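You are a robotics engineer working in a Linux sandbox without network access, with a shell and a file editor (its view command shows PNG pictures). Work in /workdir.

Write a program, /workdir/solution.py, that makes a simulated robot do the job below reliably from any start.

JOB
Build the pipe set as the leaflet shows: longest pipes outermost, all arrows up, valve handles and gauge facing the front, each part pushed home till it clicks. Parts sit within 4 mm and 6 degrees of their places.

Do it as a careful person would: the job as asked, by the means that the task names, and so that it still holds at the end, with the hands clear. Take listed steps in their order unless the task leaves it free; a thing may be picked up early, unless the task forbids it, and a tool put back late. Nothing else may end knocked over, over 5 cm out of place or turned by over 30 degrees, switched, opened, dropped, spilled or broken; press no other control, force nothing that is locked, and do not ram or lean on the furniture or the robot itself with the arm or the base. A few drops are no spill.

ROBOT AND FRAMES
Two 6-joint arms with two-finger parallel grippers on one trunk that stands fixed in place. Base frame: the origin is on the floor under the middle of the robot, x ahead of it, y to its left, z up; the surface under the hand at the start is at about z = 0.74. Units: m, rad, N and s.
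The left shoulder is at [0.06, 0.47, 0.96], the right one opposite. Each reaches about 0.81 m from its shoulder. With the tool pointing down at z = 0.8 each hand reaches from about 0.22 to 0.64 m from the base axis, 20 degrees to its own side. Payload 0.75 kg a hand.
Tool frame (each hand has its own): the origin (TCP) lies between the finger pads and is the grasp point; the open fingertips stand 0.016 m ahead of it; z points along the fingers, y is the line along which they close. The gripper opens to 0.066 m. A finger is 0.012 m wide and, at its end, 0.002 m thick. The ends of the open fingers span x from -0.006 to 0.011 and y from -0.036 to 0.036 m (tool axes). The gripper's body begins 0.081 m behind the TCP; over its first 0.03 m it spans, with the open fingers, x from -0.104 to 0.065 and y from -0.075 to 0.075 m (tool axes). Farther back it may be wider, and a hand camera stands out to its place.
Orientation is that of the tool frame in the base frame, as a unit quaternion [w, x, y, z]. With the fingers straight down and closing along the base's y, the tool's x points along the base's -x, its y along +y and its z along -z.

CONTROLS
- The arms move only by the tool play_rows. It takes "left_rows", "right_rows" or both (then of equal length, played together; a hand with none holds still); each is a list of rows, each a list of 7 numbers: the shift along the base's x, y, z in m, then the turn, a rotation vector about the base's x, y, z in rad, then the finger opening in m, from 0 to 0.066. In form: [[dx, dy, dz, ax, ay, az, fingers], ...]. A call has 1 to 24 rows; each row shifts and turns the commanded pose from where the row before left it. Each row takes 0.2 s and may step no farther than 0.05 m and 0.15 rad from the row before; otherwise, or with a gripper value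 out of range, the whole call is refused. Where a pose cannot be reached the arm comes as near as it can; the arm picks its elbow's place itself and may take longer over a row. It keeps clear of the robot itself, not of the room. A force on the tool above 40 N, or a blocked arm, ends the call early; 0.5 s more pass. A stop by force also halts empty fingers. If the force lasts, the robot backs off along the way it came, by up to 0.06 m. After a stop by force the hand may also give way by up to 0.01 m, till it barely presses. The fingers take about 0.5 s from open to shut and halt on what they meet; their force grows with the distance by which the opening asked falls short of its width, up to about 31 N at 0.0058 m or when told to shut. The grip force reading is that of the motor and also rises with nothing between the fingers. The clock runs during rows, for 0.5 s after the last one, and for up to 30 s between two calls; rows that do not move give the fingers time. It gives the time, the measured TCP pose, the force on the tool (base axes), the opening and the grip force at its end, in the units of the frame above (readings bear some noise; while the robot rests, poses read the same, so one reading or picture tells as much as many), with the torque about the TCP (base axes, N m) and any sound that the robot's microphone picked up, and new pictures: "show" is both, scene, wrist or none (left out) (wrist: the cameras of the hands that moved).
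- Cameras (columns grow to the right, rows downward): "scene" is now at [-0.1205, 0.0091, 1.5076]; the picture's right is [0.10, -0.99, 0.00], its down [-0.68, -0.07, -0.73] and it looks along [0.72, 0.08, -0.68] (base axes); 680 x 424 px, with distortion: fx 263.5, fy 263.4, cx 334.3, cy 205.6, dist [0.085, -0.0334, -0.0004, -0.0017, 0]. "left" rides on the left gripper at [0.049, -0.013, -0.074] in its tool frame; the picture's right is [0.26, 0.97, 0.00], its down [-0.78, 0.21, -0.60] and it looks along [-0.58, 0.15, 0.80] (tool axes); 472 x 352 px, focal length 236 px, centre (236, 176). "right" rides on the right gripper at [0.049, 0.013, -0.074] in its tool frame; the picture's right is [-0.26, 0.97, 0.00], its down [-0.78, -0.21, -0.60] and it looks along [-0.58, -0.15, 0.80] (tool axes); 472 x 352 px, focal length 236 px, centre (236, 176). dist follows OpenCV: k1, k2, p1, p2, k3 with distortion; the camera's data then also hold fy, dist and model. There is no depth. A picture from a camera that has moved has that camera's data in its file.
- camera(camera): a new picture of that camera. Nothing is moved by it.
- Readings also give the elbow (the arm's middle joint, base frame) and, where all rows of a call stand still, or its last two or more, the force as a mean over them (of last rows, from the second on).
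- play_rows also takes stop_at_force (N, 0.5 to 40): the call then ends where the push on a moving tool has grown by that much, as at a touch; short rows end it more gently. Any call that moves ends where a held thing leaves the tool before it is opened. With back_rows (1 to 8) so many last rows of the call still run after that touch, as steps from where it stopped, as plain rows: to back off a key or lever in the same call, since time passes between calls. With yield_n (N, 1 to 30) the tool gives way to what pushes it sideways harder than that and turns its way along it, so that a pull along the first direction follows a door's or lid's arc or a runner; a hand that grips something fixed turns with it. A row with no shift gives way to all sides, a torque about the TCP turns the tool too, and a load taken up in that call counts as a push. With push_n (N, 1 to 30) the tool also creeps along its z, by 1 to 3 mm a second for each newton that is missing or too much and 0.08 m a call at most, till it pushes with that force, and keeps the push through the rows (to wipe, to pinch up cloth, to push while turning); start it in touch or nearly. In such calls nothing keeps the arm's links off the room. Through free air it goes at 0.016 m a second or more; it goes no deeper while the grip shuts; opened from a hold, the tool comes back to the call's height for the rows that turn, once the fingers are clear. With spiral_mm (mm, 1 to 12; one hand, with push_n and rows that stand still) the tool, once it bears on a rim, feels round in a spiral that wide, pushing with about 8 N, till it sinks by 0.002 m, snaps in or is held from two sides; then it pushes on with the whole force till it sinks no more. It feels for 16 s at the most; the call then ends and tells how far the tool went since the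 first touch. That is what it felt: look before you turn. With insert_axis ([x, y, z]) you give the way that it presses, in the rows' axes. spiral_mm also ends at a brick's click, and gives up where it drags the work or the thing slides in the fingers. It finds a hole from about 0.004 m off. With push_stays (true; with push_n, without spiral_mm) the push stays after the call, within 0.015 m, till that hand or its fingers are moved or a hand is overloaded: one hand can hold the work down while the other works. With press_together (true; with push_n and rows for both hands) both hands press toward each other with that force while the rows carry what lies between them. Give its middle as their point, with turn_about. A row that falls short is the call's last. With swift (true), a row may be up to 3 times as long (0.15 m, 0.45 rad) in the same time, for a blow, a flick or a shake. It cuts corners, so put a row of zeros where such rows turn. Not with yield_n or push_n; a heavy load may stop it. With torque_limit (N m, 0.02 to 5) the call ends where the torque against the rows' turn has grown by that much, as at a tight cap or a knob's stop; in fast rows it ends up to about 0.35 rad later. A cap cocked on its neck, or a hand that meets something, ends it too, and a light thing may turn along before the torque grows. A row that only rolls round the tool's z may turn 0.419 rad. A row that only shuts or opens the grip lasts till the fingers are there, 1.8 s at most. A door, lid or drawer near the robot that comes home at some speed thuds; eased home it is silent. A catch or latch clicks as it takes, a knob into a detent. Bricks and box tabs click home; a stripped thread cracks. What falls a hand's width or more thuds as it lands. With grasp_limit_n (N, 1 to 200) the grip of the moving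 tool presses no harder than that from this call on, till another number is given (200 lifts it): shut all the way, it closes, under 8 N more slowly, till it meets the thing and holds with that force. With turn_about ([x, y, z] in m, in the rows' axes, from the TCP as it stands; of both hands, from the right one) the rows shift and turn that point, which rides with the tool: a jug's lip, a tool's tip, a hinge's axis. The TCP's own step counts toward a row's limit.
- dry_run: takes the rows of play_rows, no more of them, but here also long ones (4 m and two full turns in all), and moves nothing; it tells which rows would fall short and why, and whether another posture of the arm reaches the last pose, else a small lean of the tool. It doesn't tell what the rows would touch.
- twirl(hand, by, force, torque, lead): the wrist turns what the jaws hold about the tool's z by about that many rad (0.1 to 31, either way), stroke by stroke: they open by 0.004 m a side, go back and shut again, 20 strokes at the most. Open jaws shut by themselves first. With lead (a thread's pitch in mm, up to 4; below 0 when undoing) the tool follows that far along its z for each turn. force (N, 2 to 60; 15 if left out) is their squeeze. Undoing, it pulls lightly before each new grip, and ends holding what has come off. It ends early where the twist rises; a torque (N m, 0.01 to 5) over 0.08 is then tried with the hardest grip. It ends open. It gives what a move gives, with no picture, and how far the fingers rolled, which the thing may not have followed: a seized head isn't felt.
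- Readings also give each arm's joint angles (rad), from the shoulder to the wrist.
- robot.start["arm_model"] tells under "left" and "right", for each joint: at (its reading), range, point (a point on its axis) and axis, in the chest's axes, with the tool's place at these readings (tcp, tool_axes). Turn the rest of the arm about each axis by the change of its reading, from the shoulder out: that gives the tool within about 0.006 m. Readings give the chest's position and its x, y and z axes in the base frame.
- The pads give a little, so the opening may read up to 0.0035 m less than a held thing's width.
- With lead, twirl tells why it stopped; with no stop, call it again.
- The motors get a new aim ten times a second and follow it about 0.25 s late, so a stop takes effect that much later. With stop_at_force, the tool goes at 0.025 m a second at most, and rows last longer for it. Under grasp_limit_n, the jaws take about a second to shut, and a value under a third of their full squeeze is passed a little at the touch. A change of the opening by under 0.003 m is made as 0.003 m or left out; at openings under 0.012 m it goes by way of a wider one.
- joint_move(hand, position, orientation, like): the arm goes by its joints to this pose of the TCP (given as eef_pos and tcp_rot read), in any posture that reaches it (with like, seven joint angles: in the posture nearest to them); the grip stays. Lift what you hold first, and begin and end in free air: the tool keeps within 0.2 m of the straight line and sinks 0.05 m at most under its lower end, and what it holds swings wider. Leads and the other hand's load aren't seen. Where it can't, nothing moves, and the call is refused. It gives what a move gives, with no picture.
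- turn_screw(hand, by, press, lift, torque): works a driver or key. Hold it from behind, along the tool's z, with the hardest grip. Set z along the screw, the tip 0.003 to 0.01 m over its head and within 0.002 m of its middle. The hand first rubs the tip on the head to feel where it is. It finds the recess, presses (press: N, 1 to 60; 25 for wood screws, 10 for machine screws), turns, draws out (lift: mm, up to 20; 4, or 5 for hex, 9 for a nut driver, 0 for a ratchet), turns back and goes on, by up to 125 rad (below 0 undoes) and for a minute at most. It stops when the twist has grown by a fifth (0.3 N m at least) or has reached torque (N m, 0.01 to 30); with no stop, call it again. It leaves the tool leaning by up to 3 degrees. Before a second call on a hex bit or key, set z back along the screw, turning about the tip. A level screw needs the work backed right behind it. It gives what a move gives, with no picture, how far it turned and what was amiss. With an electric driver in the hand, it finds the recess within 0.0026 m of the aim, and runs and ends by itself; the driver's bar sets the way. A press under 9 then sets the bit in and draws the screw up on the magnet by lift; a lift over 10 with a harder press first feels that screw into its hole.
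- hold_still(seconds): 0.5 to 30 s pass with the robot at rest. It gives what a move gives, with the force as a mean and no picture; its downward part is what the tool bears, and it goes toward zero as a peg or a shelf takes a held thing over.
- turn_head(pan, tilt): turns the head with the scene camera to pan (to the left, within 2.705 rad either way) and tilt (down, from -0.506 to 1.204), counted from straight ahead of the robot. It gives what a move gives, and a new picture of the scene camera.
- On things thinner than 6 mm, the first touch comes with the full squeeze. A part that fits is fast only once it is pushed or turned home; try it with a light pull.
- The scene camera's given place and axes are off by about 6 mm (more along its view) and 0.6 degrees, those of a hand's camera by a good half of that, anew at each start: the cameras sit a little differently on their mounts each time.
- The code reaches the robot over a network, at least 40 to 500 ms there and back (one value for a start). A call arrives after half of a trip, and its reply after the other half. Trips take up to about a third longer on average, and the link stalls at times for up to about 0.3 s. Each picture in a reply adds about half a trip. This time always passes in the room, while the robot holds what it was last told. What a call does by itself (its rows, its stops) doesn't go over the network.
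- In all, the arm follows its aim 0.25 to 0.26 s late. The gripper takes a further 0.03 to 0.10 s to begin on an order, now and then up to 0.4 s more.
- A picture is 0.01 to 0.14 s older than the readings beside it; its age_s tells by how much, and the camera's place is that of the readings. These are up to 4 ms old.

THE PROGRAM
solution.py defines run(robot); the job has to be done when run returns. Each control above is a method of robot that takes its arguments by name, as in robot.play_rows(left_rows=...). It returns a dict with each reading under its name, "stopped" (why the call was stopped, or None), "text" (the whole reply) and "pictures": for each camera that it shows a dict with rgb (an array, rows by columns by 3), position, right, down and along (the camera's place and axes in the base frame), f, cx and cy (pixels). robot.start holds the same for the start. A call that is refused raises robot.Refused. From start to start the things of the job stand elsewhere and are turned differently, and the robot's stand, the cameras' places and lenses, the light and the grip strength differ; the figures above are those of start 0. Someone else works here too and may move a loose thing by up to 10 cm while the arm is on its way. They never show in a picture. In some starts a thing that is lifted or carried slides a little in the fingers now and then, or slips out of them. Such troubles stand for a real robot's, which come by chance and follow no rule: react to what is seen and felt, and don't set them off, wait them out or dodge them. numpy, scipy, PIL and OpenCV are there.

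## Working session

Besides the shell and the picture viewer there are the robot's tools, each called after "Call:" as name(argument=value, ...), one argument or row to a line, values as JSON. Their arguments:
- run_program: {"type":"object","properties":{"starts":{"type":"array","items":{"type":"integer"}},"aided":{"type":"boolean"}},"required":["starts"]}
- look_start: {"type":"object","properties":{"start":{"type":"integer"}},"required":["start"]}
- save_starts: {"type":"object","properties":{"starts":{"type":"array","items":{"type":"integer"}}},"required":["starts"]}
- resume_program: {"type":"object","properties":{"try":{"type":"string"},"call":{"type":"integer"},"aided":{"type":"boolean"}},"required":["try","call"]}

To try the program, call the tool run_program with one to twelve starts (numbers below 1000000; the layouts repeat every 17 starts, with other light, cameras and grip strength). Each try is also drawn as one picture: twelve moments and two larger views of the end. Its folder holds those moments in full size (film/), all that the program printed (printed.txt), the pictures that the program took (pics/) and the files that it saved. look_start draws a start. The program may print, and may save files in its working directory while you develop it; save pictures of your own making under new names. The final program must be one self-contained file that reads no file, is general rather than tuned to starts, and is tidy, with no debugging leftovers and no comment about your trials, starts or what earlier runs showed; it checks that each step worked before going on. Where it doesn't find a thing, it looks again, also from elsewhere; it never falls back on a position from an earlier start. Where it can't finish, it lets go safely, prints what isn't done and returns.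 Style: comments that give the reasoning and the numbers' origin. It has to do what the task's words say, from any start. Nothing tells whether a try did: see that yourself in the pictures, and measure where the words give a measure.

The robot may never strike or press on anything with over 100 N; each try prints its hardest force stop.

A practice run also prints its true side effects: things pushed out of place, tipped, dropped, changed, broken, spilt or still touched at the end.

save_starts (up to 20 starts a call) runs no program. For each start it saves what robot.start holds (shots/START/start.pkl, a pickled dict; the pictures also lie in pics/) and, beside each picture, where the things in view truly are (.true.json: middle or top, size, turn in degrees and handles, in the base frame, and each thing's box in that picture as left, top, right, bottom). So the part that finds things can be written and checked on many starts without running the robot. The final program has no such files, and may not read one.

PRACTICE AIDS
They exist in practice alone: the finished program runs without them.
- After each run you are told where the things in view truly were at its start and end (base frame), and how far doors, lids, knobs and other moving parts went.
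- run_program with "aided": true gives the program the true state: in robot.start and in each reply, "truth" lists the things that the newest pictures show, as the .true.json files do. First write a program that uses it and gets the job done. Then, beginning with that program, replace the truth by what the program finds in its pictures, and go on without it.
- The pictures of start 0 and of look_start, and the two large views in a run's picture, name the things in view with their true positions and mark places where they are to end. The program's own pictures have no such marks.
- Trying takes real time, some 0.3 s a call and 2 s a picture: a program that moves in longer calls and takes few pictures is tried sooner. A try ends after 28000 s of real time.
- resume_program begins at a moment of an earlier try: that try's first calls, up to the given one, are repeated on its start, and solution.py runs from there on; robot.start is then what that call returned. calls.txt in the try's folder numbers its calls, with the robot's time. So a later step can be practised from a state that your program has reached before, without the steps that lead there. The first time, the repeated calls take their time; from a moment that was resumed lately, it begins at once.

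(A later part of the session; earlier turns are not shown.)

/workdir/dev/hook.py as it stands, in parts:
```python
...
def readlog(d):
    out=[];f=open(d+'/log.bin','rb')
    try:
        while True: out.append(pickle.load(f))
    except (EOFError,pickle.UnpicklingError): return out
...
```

```bash
cd /workdir/dev; cat s/p5_fit.py; python3 - <<'E'
import hook
L=hook.readlog('/workdir/runs/027_start122');last=None;lb=None
for x in L:
    for t in x[3].get('truth') or []:
        if 'blue collet' in t['name'] and t['centre'][2]>0 and not (abs(t['centre'][2]-.817)<.002 and abs(t['centre'][1]+.025)<.02) and (x[0]>300 or t['centre'][0]>.6) and x[0]<476:
            s=(t['centre'],t['tilt'])
            if s!=last: print(x[0],s)
            last=s
        if 'riser board' in t['name']:
            s=(t['centre'],t['yaw'],t['tilt'])
            if s!=lb: print('   board',x[0],s)
            lb=s
E
```

```text
# ----------------------------------------------------------------------------------------------
# Things, and fitting their poses to the edges in pictures.
# ----------------------------------------------------------------------------------------------

@dataclass(eq=False)
class Thing:
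    name: str
    shape: Shape
    key: int = WOOD           # the colour by which it is looked for
    front: bool = False       # whether its turn about its own z matters
    flat: bool = False        # whether it always lies flat on the table
    local: np.ndarray = None  # the pose in the parent's frame; None while it is not known
    parent: object = None     # the arm that holds it or the thing that it sits in; None: the base
    clues: np.ndarray = None  # what pictures have told so far of which way round it is

    @property
    def middle(self):
        return self.shape.centre if self.shape else 0.4 * X

    def frame(self, view=None):
        """The parent's pose, now or when that picture was taken."""
        if isinstance(self.parent, Arm):
            return view.tools[self.parent] if view else self.parent.T
        return self.parent.pose(view) if self.parent else np.eye(4)

    def pose(self, view=None):
        return self.frame(view) @ self.local

    def centre(self, view=None):
        return apply(self.pose(view), self.middle)

    def lineage(self):
        return [self] + (self.parent.lineage() if isinstance(self.parent, Thing) else [])

    def attach(self, parent, T=None):
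        """Give it another parent, where it is or at the pose T."""
        T = self.pose() if T is None else T
        self.parent = parent
        self.local = inv(self.frame()) @ T


def outline(view, wanted, scene, gap=3):
    """Where the edges of the wanted things should show, about gap pixels apart.

    Gives their points, pixels and normals in the picture, the materials behind and before the
    normals, and the index of their thing in wanted. The rest of the scene may hide them.
    """
    found = [np.zeros((0, 7))]
    for k, thing in enumerate(wanted):
        T, centre = thing.pose(view), thing.centre(view)
        step = gap * norm(centre - view.eye) / view.f
        if angle_between(centre - view.eye, view.T[:3, 2]) < 0.9 + thing.shape.radius / norm(centre - view.eye):
            points, tangents = map(np.vstack, zip(*(s.edges(apply(inv(T), view.eye), step) for s in thing.shape.solids)))
            found.append(np.c_[apply(T, points), tangents @ T[:3, :3].T, np.full(len(points), k)])
    found = np.vstack(found)
    found = found[view.inside(view.project(found[:, :3]), 3)]
    points, owner, pixels = found[:, :3], found[:, 6].astype(int), view.project(found[:, :3])
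    normals = unit(view.project(points + 1e-4 * found[:, 3:6]) - pixels) @ [[0, 1], [-1, 0]]
    # Two rays to each side tell whether this is an edge between two fields of some width.
    solids = [(t.shape.solids, t.pose(view)) for t in [*wanted, *(t for t in scene if t not in wanted)]]
    beside = np.concatenate([pixels + shift * normals for shift in (-0.2, 0.2, -1.2, 1.2)])
    hits = [x.reshape(4, -1) for x in cast(view.eye, view.rays(beside), solids + view.robot)]
    flip = hits[0][1] < hits[0][0]
    normals[flip] *= -1
    depth, material, which = (np.where(flip, x[[1, 0, 3, 2]], x) for x in hits)
    distance, drop = norm(points - view.eye), depth[1] - depth[0]
    good = ((abs(depth[0] - distance) < 2 * MM + 0.012 * distance) & ((material[0] != material[1]) | (drop > 6 * MM))
            & ((which[0] == owner) | (which[1] == owner) & (drop < 2 * MM)) & (material[:2] == material[2:]).all(0))
    return points[good], pixels[good], normals[good], material[0, good], material[1, good], owner[good]


def edges_near(view, pixels, normals, inner, outer, reach):
    """The three best edges along each normal: how far off each is, and how well it suits (0 to 1)."""
    steps = np.arange(-reach - 2, reach + 7)
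    at, image = pixels[:, None] + steps[:, None] * normals[:, None], view.rgb.astype(np.float32)
    tangents = normals[:, None, ::-1] * [1, -1]
    left, mid, right = (cv2.remap(image, (at + k * tangents).astype(np.float32), None, cv2.INTER_LINEAR,
                                  borderMode=cv2.BORDER_REPLICATE) for k in (-1, 0, 1))
    colour = (left + mid + right) / 3
    slope, aslant = norm(colour[:, 2:] - colour[:, :-2]), norm(left - right)[:, 2:-6]
    before, here, after = slope[:, :-6], slope[:, 1:-5], slope[:, 2:-4]
    offset = steps[2:-6] + 0.5 * (before - after) / np.minimum(before - 2 * here + after, -1e-3)
    strength = np.maximum(here - aslant, 0) ** 2 * ((here > before) & (here >= after))
    faint = 2 + 0.1 * colour[:, 2:-6].mean(-1)  # contrast counts in proportion to the brightness
    # The colours should go over from the one material to the other.
    seen = view.arm.palette.likeness(colour)
    inside, outside = (np.take_along_axis(seen, material[:, None, None], 2)[..., 0] for material in (inner, outer))
    wall = (outer[:, None] == TABLE) * seen[:, -3:, [WHITE, GREY, OTHER]].sum(2).mean(1, keepdims=True)
    lead = (inside * (1 - wall * inside[:, -3:].mean(1, keepdims=True)) - outside)[:, :-4]
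    change = np.clip((lead[:, :-4] + lead[:, 1:-3] - lead[:, 3:-1] - lead[:, 4:]) / 3, 0, 1)
    # That tells nothing of white before a white wall. There the outline is the edge beyond which all is calm.
    stir = np.maximum.accumulate(slope[:, ::-1], 1)[:, ::-1][:, 4:-2]
    change = np.maximum(change, 0.8 * wall * np.exp(-(stir / (0.5 * faint + 0.12 * here)) ** 2))
    suits = strength / (strength + faint ** 2) * np.where(inner[:, None] == outer[:, None], 0.15, 0.04 + change)
    best = np.argsort(-suits, 1)[:, :3]
    return np.take_along_axis(offset, best, 1), np.take_along_axis(suits, best, 1)


def leave(shift, turn):
    """How far off a pose may be, in mm and degrees: one number for all axes, or one for each."""
    return np.r_[np.ones(3) * shift * MM, np.ones(3) * turn * DEG]


VIEW_SLACK = leave(0.5, 0.1)  # what is left of a camera's error after calibration


def fit(views, free, scene, reach=8, slack=None, known=None):
    """Move the free things ({thing: leave, in the parent's axes}) till their edges match the views.

    Each camera may shift a little; one that is given a slack of its own ({view: leave}) stays
    shifted. Given what is known of the arms' errors, those are corrected as well, and known is
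    updated. Returns for each thing that moves the number of edge points that were found where
    they should be, and the number that should show.
    """
    wanted, arms = [t for t in scene if any(a in free for a in t.lineage())], sorted(views[0].stood, key=lambda a: a.side)
    first = {t: 6 * k for k, t in enumerate(free)}
    own, errors = 6 * len(free), 24 * (known is not None)
    total, tally, slack = np.zeros(own + errors), {}, slack or {}
    for reach in (reach, 4) if reach > 4 else (reach,):
        seen = []
        for view in views:
            points, pixels, normals, inner, outer, owner = outline(view, wanted, scene)
            if not len(points):
                continue
            # How far an edge moves along its normal when its point moves.
            p = (points - view.eye) @ view.T[:3, :3]
            pull = np.c_[normals, -(normals * p[:, :2]).sum(1) / p[:, 2]] * view.f / p[:, 2:] @ view.T[:3, :3].T
            camera = -np.c_[pull, np.cross(points - view.eye, pull)]
            camera[np.array([t.parent is view.arm for t in wanted])[owner]] = 0  # what it holds moves with it
            J = np.zeros((len(points), own + errors))
            for k, thing in enumerate(wanted):
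                for mover in (a for a in thing.lineage() if a in free):
                    i, R = owner == k, mover.frame(view)[:3, :3]
                    J[i, first[mover]:first[mover] + 6] = np.c_[
                        pull[i] @ R, np.cross(points[i] - mover.centre(view), pull[i]) @ R] * free[mover]
            if errors:
                J[:, own:] = camera @ error_response(arms, view)
            seen.append((view, slack.get(view, VIEW_SLACK), J, camera, owner, inner != outer,
                         *edges_near(view, pixels, normals, inner, outer, reach)))
        prior = np.eye(own + errors)
        if errors:
            prior[own:, own:] = known
        step, shifts, tally = np.zeros(own + errors), np.zeros((len(seen), 6)), np.zeros((len(wanted), 2))
        for blur in [*np.geomspace(reach / 1.5, 0.7, 9), 0.7, 0.7]:
            H, g, backs = prior.copy(), -prior @ total, []
            tally[:] = 0
            for (view, scale, J, camera, owner, clear, offset, suits), shift in zip(seen, shifts):
                C = camera * scale
                miss = offset - (J @ step + C @ shift)[:, None]
                share = suits * np.exp(-0.5 * (miss / blur) ** 2)
                share /= share.sum(1, keepdims=True) + 0.06
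                # Neighbouring points err alike, so each counts as if it were good to two blurs only.
                weight, target = share.sum(1) / (2 * blur) ** 2, (share * offset).sum(1) / (2 * blur) ** 2
                # The camera's own shift is eliminated here and worked out again below.
                loose, link = np.linalg.inv((C.T * weight) @ C + np.eye(6)), (C.T * weight) @ J
                drag = C.T @ target - view.shift * scale / (scale ** 2 + 1e-12)
                H += (J.T * weight) @ J - link.T @ loose @ link
                g += J.T @ target - link.T @ loose @ drag
                backs.append((loose, link, drag))
                np.add.at(tally, owner, np.c_[share.sum(1) * clear, clear])
            step = np.linalg.solve(H, g)
            shifts = [loose @ (drag - link @ step) for loose, link, drag in backs]
        total += step
        for (view, scale, *_), shift in zip(seen, shifts):
            if view in slack:
                view.shift = view.shift + shift * scale
                view.place()
        for thing, k in first.items():
            thing.local = moved(thing.local, step[k:k + 6] * free[thing], apply(thing.local, thing.middle))
        if errors:
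            correct(arms, views, step[own:])
    if errors:
        known[:] = np.linalg.inv(np.linalg.inv(H)[own:, own:])
    return dict(zip(wanted, tally))
   board 0 ([0.495, 0.02, 0.777], -90.0, 0)
0 ([0.617, 0.068, 0.747], 0)
39 ([0.616, 0.068, 0.747], 0)
40 ([0.615, 0.068, 0.781], 1)
   board 180 ([0.496, 0.02, 0.777], -90.0, 0)
   board 239 ([0.497, 0.021, 0.777], -90.0, 0)
   board 240 ([0.497, 0.022, 0.777], -90.0, 0)
   board 243 ([0.497, 0.021, 0.777], -90.0, 0)
301 ([0.342, 0.37, 0.754], 94)
322 ([0.343, 0.37, 0.756], 93)
323 ([0.343, 0.371, 0.79], 93)
325 ([0.343, 0.128, 0.818], 45)
326 ([0.321, -0.042, 0.894], 83)
328 ([0.321, -0.043, 0.895], 83)
332 ([0.321, -0.044, 0.895], 83)
335 ([0.322, -0.043, 0.895], 83)
339 ([0.322, -0.042, 0.895], 83)
340 ([0.388, -0.12, 1.001], 84)
341 ([0.5, -0.118, 0.931], 176)
342 ([0.5, -0.117, 0.931], 176)
343 ([0.5, -0.117, 0.931], 177)
345 ([0.501, -0.114, 0.917], 179)
347 ([0.502, -0.113, 0.917], 177)
348 ([0.502, -0.114, 0.917], 177)
349 ([0.501, -0.114, 0.904], 178)
350 ([0.502, -0.114, 0.892], 178)
351 ([0.502, -0.113, 0.822], 179)
352 ([0.502, -0.113, 0.821], 180)
355 ([0.502, -0.114, 0.821], 180)
   board 358 ([0.496, 0.021, 0.777], -90.0, 0)
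359 ([0.501, -0.115, 0.821], 180)
360 ([0.5, -0.115, 0.822], 179)
361 ([0.5, -0.113, 0.943], 177)
362 ([0.344, -0.366, 1.037], 154)
367 ([0.344, -0.367, 1.037], 154)
369 ([0.344, -0.367, 1.036], 154)
370 ([0.344, -0.367, 1.037], 153)
371 ([0.497, -0.111, 0.943], 179)
372 ([0.497, -0.11, 0.943], 179)
375 ([0.498, -0.109, 0.944], 179)
376 ([0.344, -0.365, 1.036], 153)
377 ([0.344, -0.365, 1.035], 153)
380 ([0.344, -0.366, 1.035], 153)
381 ([0.343, -0.366, 1.035], 153)
382 ([0.343, -0.366, 1.035], 152)
385 ([0.323, -0.118, 0.79], 137)
387 ([0.318, -0.124, 0.76], 136)
388 ([0.319, -0.123, 0.753], 136)
390 ([0.308, -0.128, 0.746], 180)
416 ([0.31, -0.127, 0.747], 180)
417 ([0.309, -0.126, 0.781], 180)
419 ([0.374, -0.164, 0.83], 132)
420 ([0.496, -0.111, 0.929], 178)
421 ([0.497, -0.111, 0.929], 178)
423 ([0.499, -0.113, 0.917], 177)
425 ([0.5, -0.114, 0.904], 178)
426 ([0.5, -0.114, 0.893], 178)
427 ([0.5, -0.114, 0.822], 179)
428 ([0.5, -0.114, 0.821], 180)
   board 433 ([0.496, 0.02, 0.777], -90.0, 0)
433 ([0.5, -0.115, 0.822], 180)
   board 434 ([0.495, 0.019, 0.777], -90.0, 0)
434 ([0.5, -0.114, 0.94], 179)
435 ([0.345, -0.365, 1.038], 151)
437 ([0.344, -0.365, 1.038], 151)
439 ([0.344, -0.366, 1.038], 151)
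440 ([0.344, -0.366, 1.038], 150)
444 ([0.502, -0.114, 0.944], 172)
445 ([0.503, -0.114, 0.945], 172)
446 ([0.503, -0.113, 0.945], 172)
447 ([0.504, -0.118, 0.933], 164)
448 ([0.504, -0.118, 0.932], 164)
449 ([0.507, -0.12, 0.931], 168)
450 ([0.507, -0.12, 0.93], 168)
451 ([0.506, -0.119, 0.927], 172)
453 ([0.51, -0.119, 0.932], 174)
455 ([0.509, -0.119, 0.915], 176)
   board 456 ([0.495, 0.018, 0.777], -90.0, 0)
456 ([0.648, -0.203, 0.76], 100)
   board 457 ([0.496, 0.018, 0.777], -90.0, 0)
457 ([0.743, -0.041, 0.755], 90)
   board 458 ([0.496, 0.019, 0.777], -90.0, 0)
   board 459 ([0.496, 0.019, 0.778], -90.0, 0)
   board 460 ([0.497, 0.019, 0.777], -90.0, 0)
   board 461 ([0.486, 0.015, 0.792], -93.0, 4)
461 ([0.49, -0.028, 0.834], 4)
   board 462 ([0.34, -0.298, 0.87], -111.0, 24)
462 ([0.743, -0.041, 0.755], 90)
462 ([0.338, -0.325, 0.923], 24)
   board 463 ([0.341, -0.299, 0.87], -112.0, 24)
463 ([0.743, -0.041, 0.755], 90)
463 ([0.339, -0.326, 0.923], 24)
464 ([0.743, -0.041, 0.755], 90)
464 ([0.339, -0.327, 0.923], 24)
   board 465 ([0.343, -0.301, 0.87], -113.0, 24)
465 ([0.743, -0.041, 0.755], 90)
465 ([0.34, -0.328, 0.923], 24)
   board 466 ([0.344, -0.301, 0.87], -114.0, 24)
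466 ([0.743, -0.041, 0.755], 90)
466 ([0.341, -0.328, 0.923], 24)
   board 467 ([0.345, -0.301, 0.87], -114.0, 24)
467 ([0.743, -0.041, 0.755], 90)
467 ([0.341, -0.328, 0.923], 24)
   board 468 ([0.346, -0.302, 0.869], -115.0, 24)
468 ([0.743, -0.041, 0.755], 90)
468 ([0.342, -0.328, 0.923], 24)
469 ([0.743, -0.041, 0.755], 90)
469 ([0.342, -0.329, 0.923], 24)
   board 470 ([0.351, -0.306, 0.869], -120.0, 24)
470 ([0.743, -0.041, 0.755], 90)
470 ([0.345, -0.332, 0.923], 24)
471 ([0.743, -0.041, 0.755], 90)
471 ([0.345, -0.332, 0.923], 24)
   board 472 ([0.349, -0.307, 0.869], -117.0, 24)
472 ([0.743, -0.041, 0.755], 90)
472 ([0.343, -0.333, 0.923], 24)
   board 473 ([0.35, -0.308, 0.869], -116.0, 24)
473 ([0.743, -0.041, 0.755], 90)
473 ([0.343, -0.333, 0.923], 24)
474 ([0.743, -0.041, 0.755], 90)
474 ([0.343, -0.333, 0.922], 24)
   board 475 ([0.285, -0.252, 0.785], -104.0, 9)
475 ([0.743, -0.041, 0.755], 90)
475 ([0.272, -0.296, 0.824], 9)
```

```bash
cd /workdir/dev; W=200 ./lg.sh 027_start122 20 70 | head -40; cat s/p3_arms.py | sed -n 95,232p; cat s/p8_world.py
```

```text
 25 58s reject board [490.1 -71.8 777.5] 0.26 0.45 0.0
 25 58s reject board [491.4 198.4 777.5] 0.14 0.42 0.0
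 25 58s way round red service valve 449.95 
 25 58s way round blue service valve 643.49 
 25 58s way round gauge [34.4 10. ] 
 25 58s way round check valve [34.7 7.6] 
 25 58s way round long copper pipe 4753.78 
 25 58s way round blue taped copper pipe [15.3 4.3] 
 25 58s way round red taped copper pipe 2932.92 
 25 58s way round red taped plastic pipe [15.1 6.2] 
 25 58s way round long plastic pipe 2501.15 
 25 58s way round blue taped plastic pipe 1422.92 
 25 58s edge 0.23
 31 106s support cover long plastic pipe [181. 204.] 0.88
 31 106s inspect 2 [-0.6 1.1 0. ] [0. 0. 0.]
 31 106s COVER LONG PLASTIC PIPE ASIDE pick left 4.09 pitch 45 at [-1.9 4.6 12.9] q [-0.5 1.1 1. -0.9 0.6 1.2]
 34 114s refit [ 0.1 -0. 0.4] [-0. -0. 0.] [52. 47. 47. 48. 47.] [86. 97.]
 34 114s support cover long plastic pipe [86. 97.] 0.88
 38 122s at [ 0.2 -0.3 0.6 -0. 0.3 -0.2] [14.6 -8.4 -7.5]
 39 123s width 28.0 29.0 33.6
 41 126s refit [-0.5 -0.2 -0.8] [ 0.4 1.5 -0.5] [ 54. -23. 49. 48. 51. 52. 51.] [ 97. 123.]
 41 126s COVER LONG PLASTIC PIPE ASIDE set_down left 1.29 pitch -44 at [-0.7 -4.8 11.9] q [-0.7 0.6 2. 0.5 1.2 0.5]
 44 136s refit [-0. -0.1 -0.1] [-0.6 1.8 0.7] [ 41. -19. 35. 33. 6. 33. 35.] [ 84. 125.]
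 46 140s set down [-1.5 0.3 -1.1 -0.3 0.4 -0.2] [-7.2 2.3 17.2]
 56 168s support red taped copper pipe [174. 268.] 0.65
 56 168s way round red taped copper pipe 16245.68 
 56 168s inspect 2 [ 0.3 0.2 -1.2] [-0. 0.3 -0. ]
 56 168s RED TAPED COPPER PIPE pick left 0.58 pitch 30 at [-0. 0. 60.] q [-0.4 0.4 2. 0.6 1. -2.3]
 58 174s refit [-0.3 2.4 -0.5] [ 0.7 -0.4 -0. ] [54. 45. 49. 46. 48. 50. 48. 19.] [ 96. 120.]
 58 174s support red taped copper pipe [ 96. 120.] 0.79
 60 178s at [ 0.1 1.1 -0. -0.3 0.1 0.2] [ 0.9 -1.6 3.1]
 61 179s width 13.3 15.0 33.3
 63 182s refit [-0.8 0.2 0.2] [ 0.4 2.9 -0.3] [79. 34. 40. 34. 65. 61. 52. 14.] [148. 197.]
 63 182s RED TAPED COPPER PIPE seat left 0.27 pitch 33 at [-1.4 -0.5 59.7] q [-0.6 0.7 1.3 -0.6 0.8 1.2]
 65 194s watch 0.87
 67 200s refit [ 0.2 0.2 -0.1] [-0.1 -0.1 0.1] [88. 16. 82. 39. 61. 59. 67. 20.] [157. 198.]
 67 200s measure (([ 0.4, -0.1, -0.5, -0.1, -0.7, 0.1]), 0.69) (([-0. , 0.4, -0.2, 0.1, 0.4, -0.1]), 0.84)
 67 200s support board [ 901. 1059.] 0.85
 67 200s refit [ 0. -0. 0.] [-0. 0.1 0. ] [112. 99. 108. 117. 106. 106. 104. 33.] [228. 308.]
 67 200s support red taped copper pipe [228. 308.] 0.74
        """How far the joints' aim must lie ahead for the tool to press that hard."""
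        return jacobian(self.side, self.q, point).T @ np.r_[force, torque] / STIFFNESS

    def rows_to(self, aim):
        n = 1
        while True:
            T = tool_pose(self.side, np.linspace(self.aim, aim, n + 1))
            steps = twist_between(T[:-1], T[1:])
            if norm(steps[:, :3]).max() < 0.049 and norm(steps[:, 3:]).max() < 0.148:
                self.aim = aim
                return [[*map(float, step), self.opening] for step in steps]
            n += 1

    def rows_along(self, path, loads=0):
        """Rows through the path's joint angles, each joint aimed ahead in the way that it is going."""
        rows, turned_at = [], self.q
        for q, load in zip(path, np.broadcast_to(loads, np.shape(path))):
            moves = abs(q - turned_at) > 0.7e-3
            self.going = np.where(moves, np.sign(q - turned_at), self.going)
            turned_at = np.where(moves, q, turned_at)
            rows += self.rows_to(q - self.errors[:6] + lag(self.side, q, self.going) + self.bias + load)
        return rows

    def learn(self, wanted):
        """Allow from now on for half of what a move in free air missed by."""
        self.bias = np.clip(self.bias + np.clip(0.5 * (wanted - self.q), -0.004, 0.004), -0.02, 0.02)

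    def rest(self, n):
        return [[0, 0, 0, 0, 0, 0, self.opening]] * n

    def line(self, *poses):
        """Joint angles along straight lines from here through the poses."""
        T = [self.T]
        for B in poses:
            A, step = T[-1], twist_between(T[-1], B)
            share = np.linspace(0, 1, int(norm(step[:3]) / 0.005) + 3)[1:, None]
            T += list(moved(A, share * step, A[:3, 3]))
        Q = joints_for(self.side, np.array(T))
        if leeway(Q[1:]).min() < min(leeway(self.q), 0) - 0.12 or abs(np.diff(Q, axis=0)).max() > 0.6:
            raise Trouble("the %s arm cannot reach along that line" % self.side)
        return Q


def paced(side, Q, row_shift=ROW_SHIFT):
    """One point of a finely divided joint path for each row, easing in and out."""
    T = tool_pose(side, Q)
    steps = twist_between(T[:-1], T[1:])
    rows = np.max([norm(steps[:, :3]) / row_shift, norm(steps[:, 3:]) / ROW_TURN,
                   abs(np.diff(Q, axis=0)).max(1) / 0.16], 0) + 1e-6
    done = np.r_[0, np.cumsum(rows)]
    n = int(np.ceil(done[-1])) + 2
    speed = np.minimum(np.minimum(np.arange(n), np.arange(n)[::-1]) + 1, 3)
    at = np.cumsum(speed) / speed.sum() * done[-1]
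    return np.column_stack([np.interp(at, done, column) for column in Q.T])


class Rig:
    """The robot, with the state of both arms."""

    def __init__(self, robot):
        self.robot = robot
        self.arms = [Arm(side, robot.start) for side in SHOULDER]
        self.clicked = False

    def other(self, arm):
        return self.arms[arm is self.arms[0]]

    def note(self, reply):
        for arm in self.arms:
            arm.read(reply)
        self.clicked |= any(sound in str(reply.get("heard")) for sound in ("snap", "click"))
        LOG('      heard', reply["heard"]) if reply.get("heard") else 0  #D
        return reply

    def play(self, rows, **options):
        """Play rows ({arm: rows}) in as few calls as may be."""
        n = max(map(len, rows.values()))
        rows = {arm: its + arm.rest(n - len(its)) for arm, its in rows.items()}
        for part in np.array_split(np.arange(n), -(-n // 24)):
            begin, end, stopped = part[0], part[-1] + 1, None
            try:
                sent = {arm.side + "_rows": its[begin:end] for arm, its in rows.items()}
                reply = self.note(self.robot.play_rows(**sent, **options))
                stopped, short = reply["stopped"], re.search(r"row (\d+).*short by", reply["text"])
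                problem, end = ("a row fell short", begin + int(short[1])) if short else (stopped, end)
            except self.robot.Refused as refusal:
                problem, end = str(refusal), begin
            if any(arm.held and arm.width < EMPTY for arm in self.arms):
                problem = "the part has slipped out"
            if problem:
                for arm, its in rows.items():
                    arm.break_off(its[end:], stopped)
                raise Trouble(problem)
        return reply

    def follow(self, paths):
        """Move through free air along paced paths ({arm: path})."""
        self.play({arm: arm.rows_along(path) + arm.rest(1) for arm, path in paths.items()})
        for arm, path in paths.items():
            arm.learn(path[-1])

    def straight(self, arm, *poses, speed=0.02):
        self.follow({arm: paced(arm.side, arm.line(*poses), speed)})

    def settle(self, arm, goal):
        """Small moves, till the tool is about as near to its goal as friction allows, or rests on something."""
        for _ in range(3):
            if arm.force[2] > 10:  # in free air, friction makes it read up to 7 N
                return self.relax(arm)
            if norm(goal[:3, 3] - arm.T[:3, 3]) < 1.2 * MM:
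                return
            self.follow({arm: np.tile(arm.line(goal)[-1], (3, 1))})

    def relax(self, arm):
        """Aim the motors at where the joints are, so that the tool stops pressing."""
        arm.going = np.zeros(6)
        self.play({arm: arm.rows_along([arm.q]) + arm.rest(1)})

    def set_opening(self, arm, opening):
        arm.opening = float(np.clip(opening, 0, WIDE))
        self.play({arm: arm.rest(2)})

    def jump(self, arm, q):
        """A joint move. Unlike rows it names a pose outright, so the aim is known exactly after it."""
        aim = q - arm.errors[:6] + lag(arm.side, q)
        T = tool_pose(arm.side, aim)
        try:
            self.note(self.robot.joint_move(
                hand=arm.side, position=T[:3, 3].tolist(), like=np.insert(aim * arm.signs, 2, 0).tolist(),
                orientation=np.roll(Rotation.from_matrix(T[:3, :3]).as_quat(), 1).tolist()))
            arm.assume(aim)
        except self.robot.Refused:
            self.follow({arm: paced(arm.side, np.linspace(arm.q, q, 20))})

    def pictures(self, *arms):
        """Views of these arms' cameras, all from the same moment."""
        reply = self.play({arm: arm.rest(1) for arm in arms}, show="wrist")
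        return [View(reply["pictures"][arm.side], arm, self.other(arm)) for arm in arms]
# ----------------------------------------------------------------------------------------------
# The scene, and moving and looking about in it.
# ----------------------------------------------------------------------------------------------

# Poses of the left tool (x, y, z, azimuth, pitch) that show all of its half of the table and
# exercise every joint for the calibration; the right arm mirrors them, half a round later.
SURVEY = [(0.45, 0.21, 1.03, 0, 20), (0.40, 0.12, 1.02, -50, -10), (0.33, 0.09, 0.99, -20, -15),
          (0.38, 0.05, 1.03, 30, -15), (0.30, 0.12, 0.95, -15, 15), (0.34, 0.26, 1.02, -10, -15),
          (0.29, 0.30, 0.95, 20, 15), (0.29, 0.48, 0.95, -35, 15), (0.30, 0.51, 1.03, -100, -15),
          (0.41, 0.47, 1.03, -100, -15), (0.40, 0.44, 1.02, -60, -15), (0.41, 0.31, 1.02, 20, -15)]
PARKING = [(0.33, 0.37, 1.04, -25, 15), (0.3, 0.45, 1.09, 0, 25), (0.3, 0.46, 1.2, 0, 50)]
PATCHES = np.mgrid[0.33:0.6:0.25, -0.45:0.5:0.225].reshape(2, -1).T  # one picture of a search shows about that much
RESTING = leave([3, 3, 0], [0, 0, 1])


def gone(tally, share=0.3):
    """Whether too few of a thing's edges were found. Even white before a white wall shows 0.4 of them."""
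    found, due = tally
    return due > 40 and found < share * due


def posture(arm, x, y, z, azimuth, pitch):
    mirror = 1 if arm.side == "left" else -1
    return joints_for(arm.side, pose((x, mirror * y, z), tool_axes(mirror * azimuth * DEG, pitch * DEG)))


class World(Rig):
    def __init__(self, robot, things):
        super().__init__(robot)
        self.things, self.table = things, Thing("table", None, local=pose(Z * TABLE_Z))
        self.strange, self.edge = np.zeros((0, 3)), PLATFORM_X
        self.focus = np.array([0.42, 0, TABLE_Z])  # where the work goes on, and so where to look after a trouble

    @property
    def scene(self):
        return [t for t in self.things if all(a.local is not None for a in t.lineage())]

    def stand_straight(self, thing):
        """A loose thing that stands on the bare table cannot lean or sink in, whatever a fit says. Tells whether it is one."""
        T = thing.local
        held_up = any((abs(apply(inv(t.local), T[:3, 3])) < t.shape.points.max(0))[:2].all() for t in self.scene if t.flat)
        if held_up or abs(T[2, 2]) < 0.93 or apply(T, thing.shape.points)[:, 2].min() > 8 * MM:
            return False
        T = moved(T, np.r_[0, 0, 0, turn_between(T[:3, 2], np.sign(T[2, 2]) * Z)], apply(T, thing.middle))
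        thing.local = pose(-Z * apply(T, thing.shape.points)[:, 2].min()) @ T
        return True

    def freedom(self, thing, shift, turn):
        """How far a fit may move a loose thing."""
        if thing.flat:
            return RESTING
        return leave([shift, shift, 0.6], [0.2, 0.2, turn]) if self.stand_straight(thing) else leave(shift, turn)

    def space(self, arm, without=(), others=None, brush=0):
        """What the arm has to keep clear of, with the other arm as it stands or in the given postures."""
        other = self.other(arm)
        points = [apply(t.pose(), t.shape.points) for t in self.scene if t is not arm.held and t not in without]
        points += [arm_skin(other.side, q, other.width) for q in ([other.q] if others is None else others)]
        return Space(arm, np.vstack([self.strange, *points]), self.table.local, self.edge, brush)

    def go(self, arm, goal, opening=None, park=True):
        """Take a clear way to that posture, after the other arm has parked.

        Empty fingers go to the opening at once or, with none given, open wide at the end, out of the camera's way.
        """
        if arm.adrift:
            self.jump(arm, arm.q)
            LOG('    resync', arm.side, (arm.aim - arm.reading - lag(arm.side, arm.q)) * 1e3)  #D
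        if park:
            self.park(self.other(arm), goal)
        load = None
        if arm.held:
            points = apply(arm.held.local, arm.held.shape.points)
            load = points[thinned(points, 8 * MM)]
        elif opening is not None:
            arm.opening = float(opening)
        self.follow({arm: self.space(arm).route(goal, max(arm.width, arm.opening), load)})
        if not arm.held and opening is None and arm.opening < WIDE:
            self.set_opening(arm, WIDE)

    def park(self, arm, others_goal=None):
        """Go to the first parking place that leaves the other arm room, now and at its goal."""
        other, places = self.other(arm), np.array([posture(arm, *place) for place in PARKING])
        space = self.space(arm, others=[other.q] + [others_goal] * (others_goal is not None))
        q = places[space.room(places, WIDE, enough=0.06).argmax()]
        if norm(arm.q - q) > 0.1:
            self.go(arm, q, park=False)

    def viewpoint(self, arm, points, distance, liking, others=None):
        """A posture from which the arm's camera sees the points, and the share that it sees.

        liking(directions to the camera) rates the sides to look from, from 0 to 1.
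        """
        n, middle, camera = 3000, points.mean(0), arm.camera()
        R = tool_axes(RNG.uniform(-np.pi, np.pi, n), RNG.uniform(-0.5, 1.6, n)) @ spin(2, RNG.normal(0, 0.35, n))
        # The picture is clear in its middle, between the fingers, and on the side away from them.
        rays = unit(np.c_[RNG.normal(0, 0.1, n), RNG.uniform(-0.4, 0, n), np.ones(n)])
        reach = distance * RNG.uniform(1, 1.9, n)
        T = pose(middle - (R @ apply(camera, rays * reach[:, None])[..., None])[..., 0], R)
        Q, eyes = joints_for(arm.side, T), apply(T, camera[:3, 3])
        worth = (liking(unit(eyes - middle)) * distance / reach * (leeway(Q) > 0.05)
                 * np.exp(-0.5 * norm((Q - arm.q) * JOINT_LEVERS)))
        order = np.argsort(-worth)[:np.clip(np.count_nonzero(worth), 1, 300)]
        order = order[(self.space(arm, others=others).room(Q[order], WIDE, enough=0.02) > 0.015) & (worth[order] > 0)][:25]
        if not len(order):
            return None, 0
        other, things = self.other(arm), [(t.shape.solids, t.pose()) for t in self.scene]

        def share(k):
            """A point counts as seen if it is a little within or behind a thing, but not behind a hand."""
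            rays, far = unit(points - eyes[k]), norm(points - eyes[k])
            hands = robot_solids(other.side, other.q, other.width) + robot_solids(arm.side, Q[k], WIDE)
            return np.mean((cast(eyes[k], rays, things)[0] > far - 0.02) & (cast(eyes[k], rays, hands)[0] > far))

        seen = np.array([share(k) for k in order])
        best = np.argmax(worth[order] * seen ** 3)
        return Q[order[best]], seen[best]

    def look_at(self, points, distance, count, liking):
        """So many pictures of the points, each from a new side, by the nearest empty hand that can."""
        views, middle = [], points.mean(0)

        def worth(d):
            return liking(d) * np.prod([np.sin(angle_between(d, v.eye - middle)) ** 2 for v in views], 0)

        for arm in sorted(self.arms, key=lambda a: norm(SHOULDER[a.side] - middle)):
            while len(views) < count and not arm.held:
                q, seen = self.viewpoint(arm, points, distance, worth, others=[])
                if seen < 0.4:
                    break
                self.go(arm, q)
                views += self.pictures(arm)
        return views

    def search(self, around):
        """Check the scene round a place; then go on over the table, nearest places first, till nothing is missing."""
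        views, patch = [], 0.08 * ring(1, 0.5) + Z * (TABLE_Z + 0.04)
        for k, spot in enumerate([around[:2], *PATCHES[np.argsort(norm(PATCHES - around[:2]))]]):
            views += self.look_at(patch + np.r_[spot, 0], 0.24, 2 if k else 3, lambda d: d[:, 2] > 0.7)
            if not views:
                continue
            loose = [t for t in self.scene if t.parent is self.table]
            tallies = fit(views, {t: self.freedom(t, 1.5, 2) for t in loose}, self.scene, 6,
                          slack={view: leave(1.5, 0.3) for view in views})
            # What has slid along its own length still shows many of its edges, so all that fits poorly is sought anew.
            doubtful = {t: t.local for t in loose if gone(tallies[t], 0.5)}
            for thing in doubtful:
                thing.local = None
            sought = [t for t in self.things if t.local is None]
            LOG('    search', k, len(views), [(t.name, tallies[t].round() if t in loose else None) for t in sought])  #D
            find(views, self.table, self.scene, sought)
            LOG('      found', [(t.name, t.centre() / MM) for t in sought if t.local is not None])  #D
            missing = [t for t in sought if t.local is None and (t not in doubtful or gone(tallies[t]))]
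            for thing, local in doubtful.items():
                if thing.local is None and (thing.flat or thing not in missing):
                    thing.local = local  # till a board or holder is found, the arms keep clear of where it was
            if not missing:
                return
        raise Trouble("the %s is nowhere to be seen" % missing[0].name)

    def survey(self):
        """Look over the bare table with both hands at once."""
        views = []
        for k in range(len(SURVEY)):
            goals = {arm: posture(arm, *SURVEY[k - lag]) for arm, lag in zip(self.arms, (0, len(SURVEY) // 2))}
            if k:
                self.follow({arm: paced(arm.side, np.linspace(arm.q, q, 20)) for arm, q in goals.items()})
            else:
                for arm in reversed(self.arms):
                    self.jump(arm, goals[arm])
            views += self.pictures(*self.arms)
        return views

    def take_in(self, views):
        """Calibrate the arms and find everything."""
        known = calibrate(self.arms, views)
        find(views, self.table, [], [t for t in self.things if t.flat])
        fit(views, {self.table: leave([0, 0, 3], [0.3, 0.3, 0]), **{t: RESTING for t in self.scene}}, self.scene, 6, known=known)
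        find(views, self.table, self.scene, [t for t in self.things if t.local is None])
        fit(views, {self.table: leave([0, 0, 2], [0.2, 0.2, 0]), **{t: self.freedom(t, 2, 2) for t in self.scene}},
            self.scene, 4, known=known)
        evidence = Evidence(views, self.table, self.scene)
        self.strange, self.edge = strange_obstacles(evidence), front_edge(evidence)
        LOG('  edge', self.edge)  #D
```

```bash
cd /workdir/dev; cat s/p6_find.py; grep -n "def cover_solids" -A14 s/p2_shapes.py; grep -n "class Shape" -A45 s/p2_shapes.py
```

```text
# ----------------------------------------------------------------------------------------------
# Finding things. A guess at a pose is rated by how much better the colours in the pictures are
# explained with the thing there than without it.
# ----------------------------------------------------------------------------------------------

# How often a material (row) looks like another (column): tapes and labels bear white signs, white
# turns grey in the shade, and a bore shows the material of its wall.
LOOKS_LIKE = np.eye(OTHER + 1, dtype=np.float32) + 0.02
LOOKS_LIKE[[RED, BLUE, WHITE, GREY, COPPER], [WHITE, WHITE, GREY, WHITE, WOOD]] = 0.15
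LOOKS_LIKE[[GREY, WHITE, YELLOW], ROBOT] = 0.15, 0.06, 0.1
LOOKS_LIKE[BORE, TABLE + 1:] = 0.5


class Evidence:
    """Pictures at half size, with the depth and the fitness of the known scene in each pixel."""

    def __init__(self, views, table, scene):
        self.views, self.table = views, table
        self.seen, self.fitness, self.depth, self.shown = [], [], [], []
        for view in views:
            likeness = view.arm.palette.likeness(view.blocks(2))
            fitness = np.log(likeness @ LOOKS_LIKE.T)
            rays = view.rays(view.grid(2))
            depth = (table.local[:3, 3] - view.eye) @ table.local[:3, 2] / np.minimum(rays @ table.local[:3, 2], -1e-3)
            depth[view.robot_mask()[::2, ::2]] = 0
            # Walls, the floor and the leaflet make wide fields that are not table; nothing there needs explaining.
            seen = likeness.argmax(-1).astype(np.uint8)
            wide = (int(0.04 * view.f / max(view.eye[2] - TABLE_Z - 0.1, 0.06)),) * 2
            strange, bare = (cv2.blur((m & (depth > 0)).astype(np.float32), wide)
                             for m in (~np.isin(seen, (TABLE, WOOD)), seen == TABLE))
            backdrop = cv2.dilate(((strange > 0.7) & (bare < 0.04)).astype(np.uint8), np.ones(wide)) > 0
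            fitness[..., OTHER] = fitness[..., TABLE:OTHER].max(-1)
            self.seen.append(seen)
            self.fitness.append(fitness.astype(np.float16))
            self.depth.append(depth.astype(np.float32))
            self.shown.append(np.where(backdrop, OTHER, TABLE).astype(np.uint8))
        for thing in scene:
            self.add(thing)

    def add(self, thing):
        for view, depth, shown in zip(self.views, self.depth, self.shown):
            T = thing.pose(view)
            corners = view.project(apply(T, thing.shape.points[::7])) / 2
            (left, top), (right, bottom) = np.clip([corners.min(0) - 3, corners.max(0) + 4], 0, 999).astype(int)
            window = np.s_[top:bottom, left:right]
            rays = view.rays(view.grid(2)[window])
            far, material, _ = cast(view.eye, rays.reshape(-1, 3), [(thing.shape.solids, T)])
            nearer = far.reshape(rays.shape[:2]) < np.minimum(depth[window], 5)
            depth[window][nearer], shown[window][nearer] = far[nearer.ravel()], material[nearer.ravel()]

    def look_up(self, k, points):
        """Row and column of points in picture k, and whether nothing known hides them there."""
        view = self.views[k]
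        pixels = view.project(points)
        column, row = np.moveaxis(np.clip((pixels + 0.5) // 2, 0, view.size // 2 - 1).astype(int), -1, 0)
        return (row, column), view.inside(pixels) & (norm(points - view.eye) < self.depth[k][row, column] + 2 * MM)

    def spots(self, colours, radius):
        """Places where the pictures agree on those colours and no known thing has them."""
        odd = [np.isin(seen, colours) & (depth > 0) & (shown != OTHER)
               & (cv2.dilate(np.isin(shown, colours).astype(np.uint8), np.ones((5, 5))) == 0)
               for seen, depth, shown in zip(self.seen, self.depth, self.shown)]
        heights, points = TABLE_Z + np.arange(0, 0.13, 0.005), []
        for view, mask in zip(self.views, odd):
            pixels = view.grid(2)[cv2.medianBlur(mask.astype(np.uint8), 3) > 0]
            rays = view.rays(pixels[RNG.permutation(thinned(np.c_[pixels, 0 * pixels[:, 0]], radius / 3e-3))[:150]])
            points.append(view.eye + rays[:, None] * ((heights - view.eye[2]) / np.minimum(rays[:, 2:], -1e-3))[..., None])
        points = np.vstack(points)
        votes = -9.0 * ((abs(points[..., 0] - 0.42) > 0.35) | (abs(points[..., 1]) > 0.64))
        for k, mask in enumerate(odd):
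            at, visible = self.look_up(k, points)
            votes += visible * (mask[at] - 2 * (self.seen[k][at] == TABLE) - ((self.seen[k][at] == WOOD) & (WOOD not in colours)))
        good = votes.max(1) >= 2
        points, votes, spots = points[good, votes.argmax(1)[good]], votes.max(1)[good], []
        near, free = norm(points[:, None] - points) < radius, np.ones(len(points), bool)
        while free.any() and len(spots) < 16:
            group = near[((near @ (votes * free)) * free).argmax()] & free
            spots.append(np.average(points[group], 0, votes[group]))
            free &= ~group & (norm(points - spots[-1]) > 1.3 * radius)
        return spots

    def best_views(self, spot):
        """The nearest pictures that show the spot and what is around it."""
        around = spot + 0.02 * np.vstack([X, Y, -X, -Y, Z, 0.3 * Z])
        worth = np.array([self.look_up(k, around)[1].mean() / norm(spot - v.eye) for k, v in enumerate(self.views)])
        return np.argsort(-worth)[:np.clip(np.count_nonzero(worth), 1, 7)]

    def rate(self, shape, poses, pictures, count=100):
        """The gain for each pose, summed over the shape's surface in mm^2, in a typical picture."""
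        some = np.linspace(0, len(shape.points) - 1, count).astype(int)
        points, materials = apply(poses, shape.points[some]), shape.materials[some]
        normals, gain = shape.normals[some] @ np.swapaxes(poses[:, :3, :3], 1, 2), 0
        for k in pictures:
            at, visible = self.look_up(k, points)
            facing = np.maximum((unit(self.views[k].eye - points) * normals).sum(-1), 0) * visible
            gain += (facing * (self.fitness[k][(*at, materials)] - self.fitness[k][(*at, self.shown[k][at])])).sum(1)
        lowest = apply(inv(self.table.local), points.reshape(-1, 3))[:, 2].reshape(-1, count).min(1)
        likely = np.interp(lowest, np.array([-15, -5, 18, 26]) * MM, [0.3, 1, 1, 0.5])
        return gain * likely / (len(pictures) + 1) / count * shape.area

    def climb(self, thing, T, pictures):
        """Improve a guess by random steps that get smaller."""
        freedom = leave([30, 30, 0], [0, 0, 15]) if thing.flat else leave(4, 7)
        for size in np.geomspace(1, 0.15, 12 if thing.flat else 6):
            steps = np.vstack([np.zeros(6), RNG.normal(size=(40, 6)) * freedom * size])
            poses = moved(T, steps, apply(T, thing.shape.centre))
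            T = poses[self.rate(thing.shape, poses, pictures, 300 if thing.flat else 100).argmax()]
        return T

    def guesses(self, thing, colours, spots):
        """The best poses that put a piece of the thing in those colours on one of the spots, with their pictures."""
        shape, found = thing.shape, []
        keys = shape.points[np.isin(shape.materials, colours)]
        keys = np.array([k.mean(0) for k in np.array_split(keys[keys[:, 2].argsort()], 1 + 2 * (len(colours) > 1))])
        turns = spin(2, spread(2 * np.pi, 15 * DEG))
        rolls = turns[::3] if thing.front else np.eye(3)[None]
        lying = (turns[:, None] @ spin(0, np.pi / 2) @ rolls).reshape(-1, 3, 3)
        for R in (turns[:12], turns[12:]) if thing.flat else (rolls, lying):
            rated = []
            for spot, pictures in spots:
                poses = np.vstack([pose(spot - R @ key, R) for key in keys])
                if thing.flat:
                    poses[:, 2, 3] = 0
                    poses = self.table.local @ poses
                gains = self.rate(shape, poses, pictures)
                rated.append((gains.max(), poses[gains.argmax()], pictures))
            found += sorted(rated, key=lambda guess: -guess[0])[:4]
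        return [(thing, self.climb(thing, T, pictures), pictures) for _, T, pictures in found]


PLAIN = 0.05  # blank faces measure up to 0.03, printed ones 0.07 or more


def busyness(view, thing, local, scene):
    """How much the brightness changes along the thing's z where its signs should be, if at that pose.

    Gives the weighted sum and the sum of the weights.
    """
    T = thing.frame(view) @ local
    points = apply(T, thing.shape.signs)
    near = cast(view.eye, unit(points - view.eye), [(thing.shape.solids, T)] + view.robot
                + [(t.shape.solids, t.pose(view)) for t in scene if t is not thing])[0]
    facing = (unit(view.eye - points) * (thing.shape.sign_normals @ T[:3, :3].T)).sum(1)
    good = (abs(near - norm(points - view.eye)) < MM) & (facing > 0.4) & view.inside(view.project(points), 3)
    if good.sum() < 4:
        return 0, 0
    above, below = (cv2.remap(view.rgb.astype(np.float32), view.project(points[None, good] + step * T[:3, 2])
                              .astype(np.float32), None, cv2.INTER_LINEAR)[0].sum(1) for step in (MM, -MM))
    weight = (0.2 * facing / near)[good] ** 4
    return abs(above - below) / (above + below + 30) @ weight, weight.sum()


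def agreement(view, thing, poses, scene):
    """How well the colours round a thing are explained, pixel by pixel, with it at each of the poses."""
    radius = 1.1 * thing.shape.radius * view.f / norm(thing.centre(view) - view.eye)
    step = np.ceil(radius / 40)
    around = np.mgrid[-radius:radius:step, -radius:radius:step].reshape(2, -1).T
    pixels = (view.project(thing.centre(view)) + around[norm(around) < radius]).round().astype(int)
    pixels = pixels[view.inside(pixels)]
    fitness = np.log(view.arm.palette.likeness(view.rgb[pixels[:, 1], pixels[:, 0]].astype(np.float32)) @ LOOKS_LIKE.T)
    rays = view.rays(pixels)
    depth, material, _ = cast(view.eye, rays, [(t.shape.solids, t.pose(view)) for t in scene if t is not thing] + view.robot)
    hits = [cast(view.eye, rays, [(thing.shape.solids, thing.frame(view) @ local)]) for local in poses]
    shown = [np.where(far < depth, its, material) for far, its, _ in hits]
    return fitness[np.arange(len(rays)), shown].sum(1) * step ** 2


def turn_right_way(views, thing, scene):
    """Some parts have much the same outline both ways round; their tape, arrows, dial or handle tell which it is."""
    if thing.shape.flip is None:
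        return
    poses = [thing.local, thing.local @ thing.shape.flip]
    if thing.clues is None:
        # A dial that lies face down is not seen at all, and then the plain back has to tell.
        thing.clues = np.array([(0.5 * PLAIN, 0.5)] * 2)
    for view in views:
        if thing.shape.signs is None:
            thing.clues[:, 0] += agreement(view, thing, poses, scene)
        else:
            thing.clues += [busyness(view, thing, local, scene) for local in poses]
    worth = thing.clues[:, 0] / thing.clues[:, 1]
    if thing.shape.signs is not None:
        worth *= [1 + (T[2, 2] > 0.9) for T in thing.frame() @ poses]  # things seldom stand on their heads
    LOG('      way round', thing.name, (worth * 100 if thing.shape.signs is not None else worth[0] - worth[1]), 'FLIPPED' * int(worth[1] > worth[0]))  #D
    if worth[1] > worth[0]:
        thing.local, thing.clues = poses[1], thing.clues[::-1]


def best_twin(views, thing, scene, reach=6):
    """Fit the thing as it is, as each of its twins and upright, and keep the best."""
    starts, tried = [thing.local @ twin for twin in (np.eye(4), *thing.shape.twins)], []
    ups = [np.sign(T[2, 2]) * (abs(T[2, 2]) > 0.55) for T in starts]  # what is not lying stands straight
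    for T, up in [*zip(starts, ups)] + [(starts[0], 1)] * (1 not in ups):
        thing.local = moved(T, np.r_[0, 0, 0, turn_between(T[:3, 2], up * Z)], apply(T, thing.middle))
        freedom = leave([8, 8, 0], [0, 0, 3]) if thing.flat else leave(4, [1, 1, 10] if up else 8)
        # Where the pictures tell little, it should stay as it is, and sooner stand on its foot than on its head.
        tried.append((support(fit(views, {thing: freedom}, scene, reach)[thing]) + 0.04 * (not tried) + 0.1 * up, thing.local))
    thing.local = max(tried, key=lambda t: t[0])[1]


def support(tally):
    """The share of a thing's edges that were found; a few points alone don't count for much."""
    return tally[0] / (tally[1] + 12)


def find(views, table, scene, missing):
    """Look for the missing things, best guess first; each that is found explains its pixels."""
    evidence, found, refuted = Evidence(views, table, scene), [], {t: [np.zeros(3)] for t in missing}
    # First the wooden things, then the parts by their key colours, then by any colour, as the key may be hidden.
    for flat, colours in ((True, ()),) * 2 + ((False, ()),) * 2 + ((False, (WHITE, COPPER, RED, BLUE, YELLOW, GREY)),) * 2:
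        sought = {t: (colours or (t.key,), 0.09 if flat else 0.017) for t in missing if t.flat == flat and t not in found}
        spots = {kind: [(s, evidence.best_views(s)) for s in evidence.spots(*kind)] for kind in set(sought.values())}
        guesses = [guess for t, kind in sought.items() for guess in evidence.guesses(
            t, kind[0], [spot for spot in spots[kind] if (norm(refuted[t] - spot[0]) < 0.03).sum() < 3])]
        while guesses:
            gains = [evidence.rate(t.shape, T[None], pictures, 400)[0] / t.shape.area for t, T, pictures in guesses]
            best = np.argmax([g * t.shape.area for g, (t, _, _) in zip(gains, guesses)])
            thing, T, pictures = guesses.pop(best)
            if gains[best] < 0.06:
                continue
            thing.attach(table, T)
            known = [*scene, *found, thing]
            best_twin([views[k] for k in pictures], thing, known, 12 if flat else 6)
            share = support(fit(views, {thing: leave([4, 4, 0], [0, 0, 2]) if flat else leave(2, 2)}, known, 4)[thing])
            # Things neither sink into the table nor hover; that tells long pipes from short ones in the stand.
            lowest = apply(thing.local, thing.shape.points)[:, 2].min()
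            if share > (0.6 if flat else 0.48) and -8 * MM < lowest < (24 * MM if share < 0.7 or lowest < 45 * MM else 1):
                found.append(thing)
                thing.clues = None
                turn_right_way(views, thing, known)
                evidence.add(thing)
                guesses = [guess for guess in guesses if guess[0] is not thing]
            else:
                LOG('      reject', thing.name, thing.centre() / MM, gains[best], share, lowest / MM) if share > .42 else 0  #D
                refuted[thing].append(thing.centre())
                thing.local = None
219:def cover_solids(colour):
220-    return [Lathe([(0, 0.8, 13.6, 14.2, colour), (0.8, 8.7, 14.2, 14.2, colour), (8.7, 12.7, 14.2, 12.3, colour),
221-                   (-0.05, 12.75, 7.7, 7.7, BORE)])]
222-
223-
224-def valve_solids(colour):
225-    head, shaft = [(-9.7, 42), (9.7, 42), (0, 56.4)], list(itertools.product((-4.3, 4.3), (21, 42)))
226-    return [socket((0, 0, 0), Z, 38), socket((0, 0, 76), -Z, 38), rod((0, 0, 38), (0, -16.4, 38), 7.6, WHITE),
227-            *(Hull([(x, y, z) for x, z in outline for y in (-24, -16.4)], colour) for outline in (head, shaft))]
228-
229-
230-def check_valve_solids():
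231-    return [socket((0, 0, 0), Z, 31.3), socket((0, 0, 82), -Z, 31.3), rod((0, 0, 31.3), (0, 0, 50.7), 12.6, YELLOW)]
232-
233-
142:class Shape:
143-    """Solids, with points on their common surface.
144-
145-    Twins are the turns (rotation vectors) after which it looks much the same. A half turn about
146-    the axis flip changes next to nothing in its outline; signs may name the spot (a box, in mm)
147-    in which arrow heads or a dial tell those two ways apart.
148-    """
149-
150-    def __init__(self, solids, twins=(), flip=None, signs=None):
151-        self.solids, self.flip, self.signs = solids, None, None
152-        points, normals, materials = (np.concatenate(x) for x in zip(*(s.skin(SKIN_GAP * MM) for s in solids)))
153-        bare = ~np.any([s.contains(points + normals * 0.02 * MM) for s in solids], 0)
154-        self.points, self.normals, self.materials = points[bare], normals[bare], materials[bare]
155-        self.centre = (self.points.min(0) + self.points.max(0)) / 2
156-        self.radius, self.area = norm(self.points - self.centre).max(), bare.sum() * SKIN_GAP ** 2
157-        self.twins = [self.turned(turn) for turn in twins]
158-        if flip is not None:
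159-            self.flip = self.turned(np.pi * flip)
160-        if signs:
161-            marked = box(*signs, OTHER).contains(self.points)
162-            self.signs, self.sign_normals = self.points[marked], self.normals[marked]
163-
164-    def turned(self, turn):
165-        return moved(np.eye(4), np.r_[0, 0, 0, turn], self.centre * Z)
166-
167-
168-PIPE_RADIUS = 7.5
169-TAPE = np.array([51, 29.7])  # how far the tape's edges are below the top of a pipe
170-DEPTH = 27     # how far a pipe is in a socket when it has clicked
171-BEND = 38      # from a socket's mouth to the middle of its tee or elbow
172-PITCH = 90     # from one socket of the board to the next
173-RUN_Y, RUN_Z = 5, 37  # the axis of the pipe runs on the board
174-BOARD_HALF = np.array([205, 50]) * MM
175-
176-
177-def socket(mouth, inward, length, nut=WHITE):
178-    """A push-fit end: dark bore, collet, ribbed nut, collar, and the fitting's body as far as length."""
179-    return Lathe([(-0.05, 0, 7.7, 7.7, BORE), (0, 2, 11, 11, WHITE), (2, 2.8, 9.7, 9.7, WHITE),
180-                  (2.8, 10.6, 10.4, 14.4, nut), (10.6, 24.5, 14.7, 14.7, nut), (24.5, 27.3, 14.2, 14.2, WHITE),
181-                  (27.3, length, 11, 11, WHITE)], mouth, inward)
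182-
183-
184-def knee(at):
185-    """The ball at the corner of an elbow."""
186-    z = np.array([-10.9, -8, -3, 3, 8, 10.9])
187-    r = np.sqrt(11 ** 2 - z ** 2)
```

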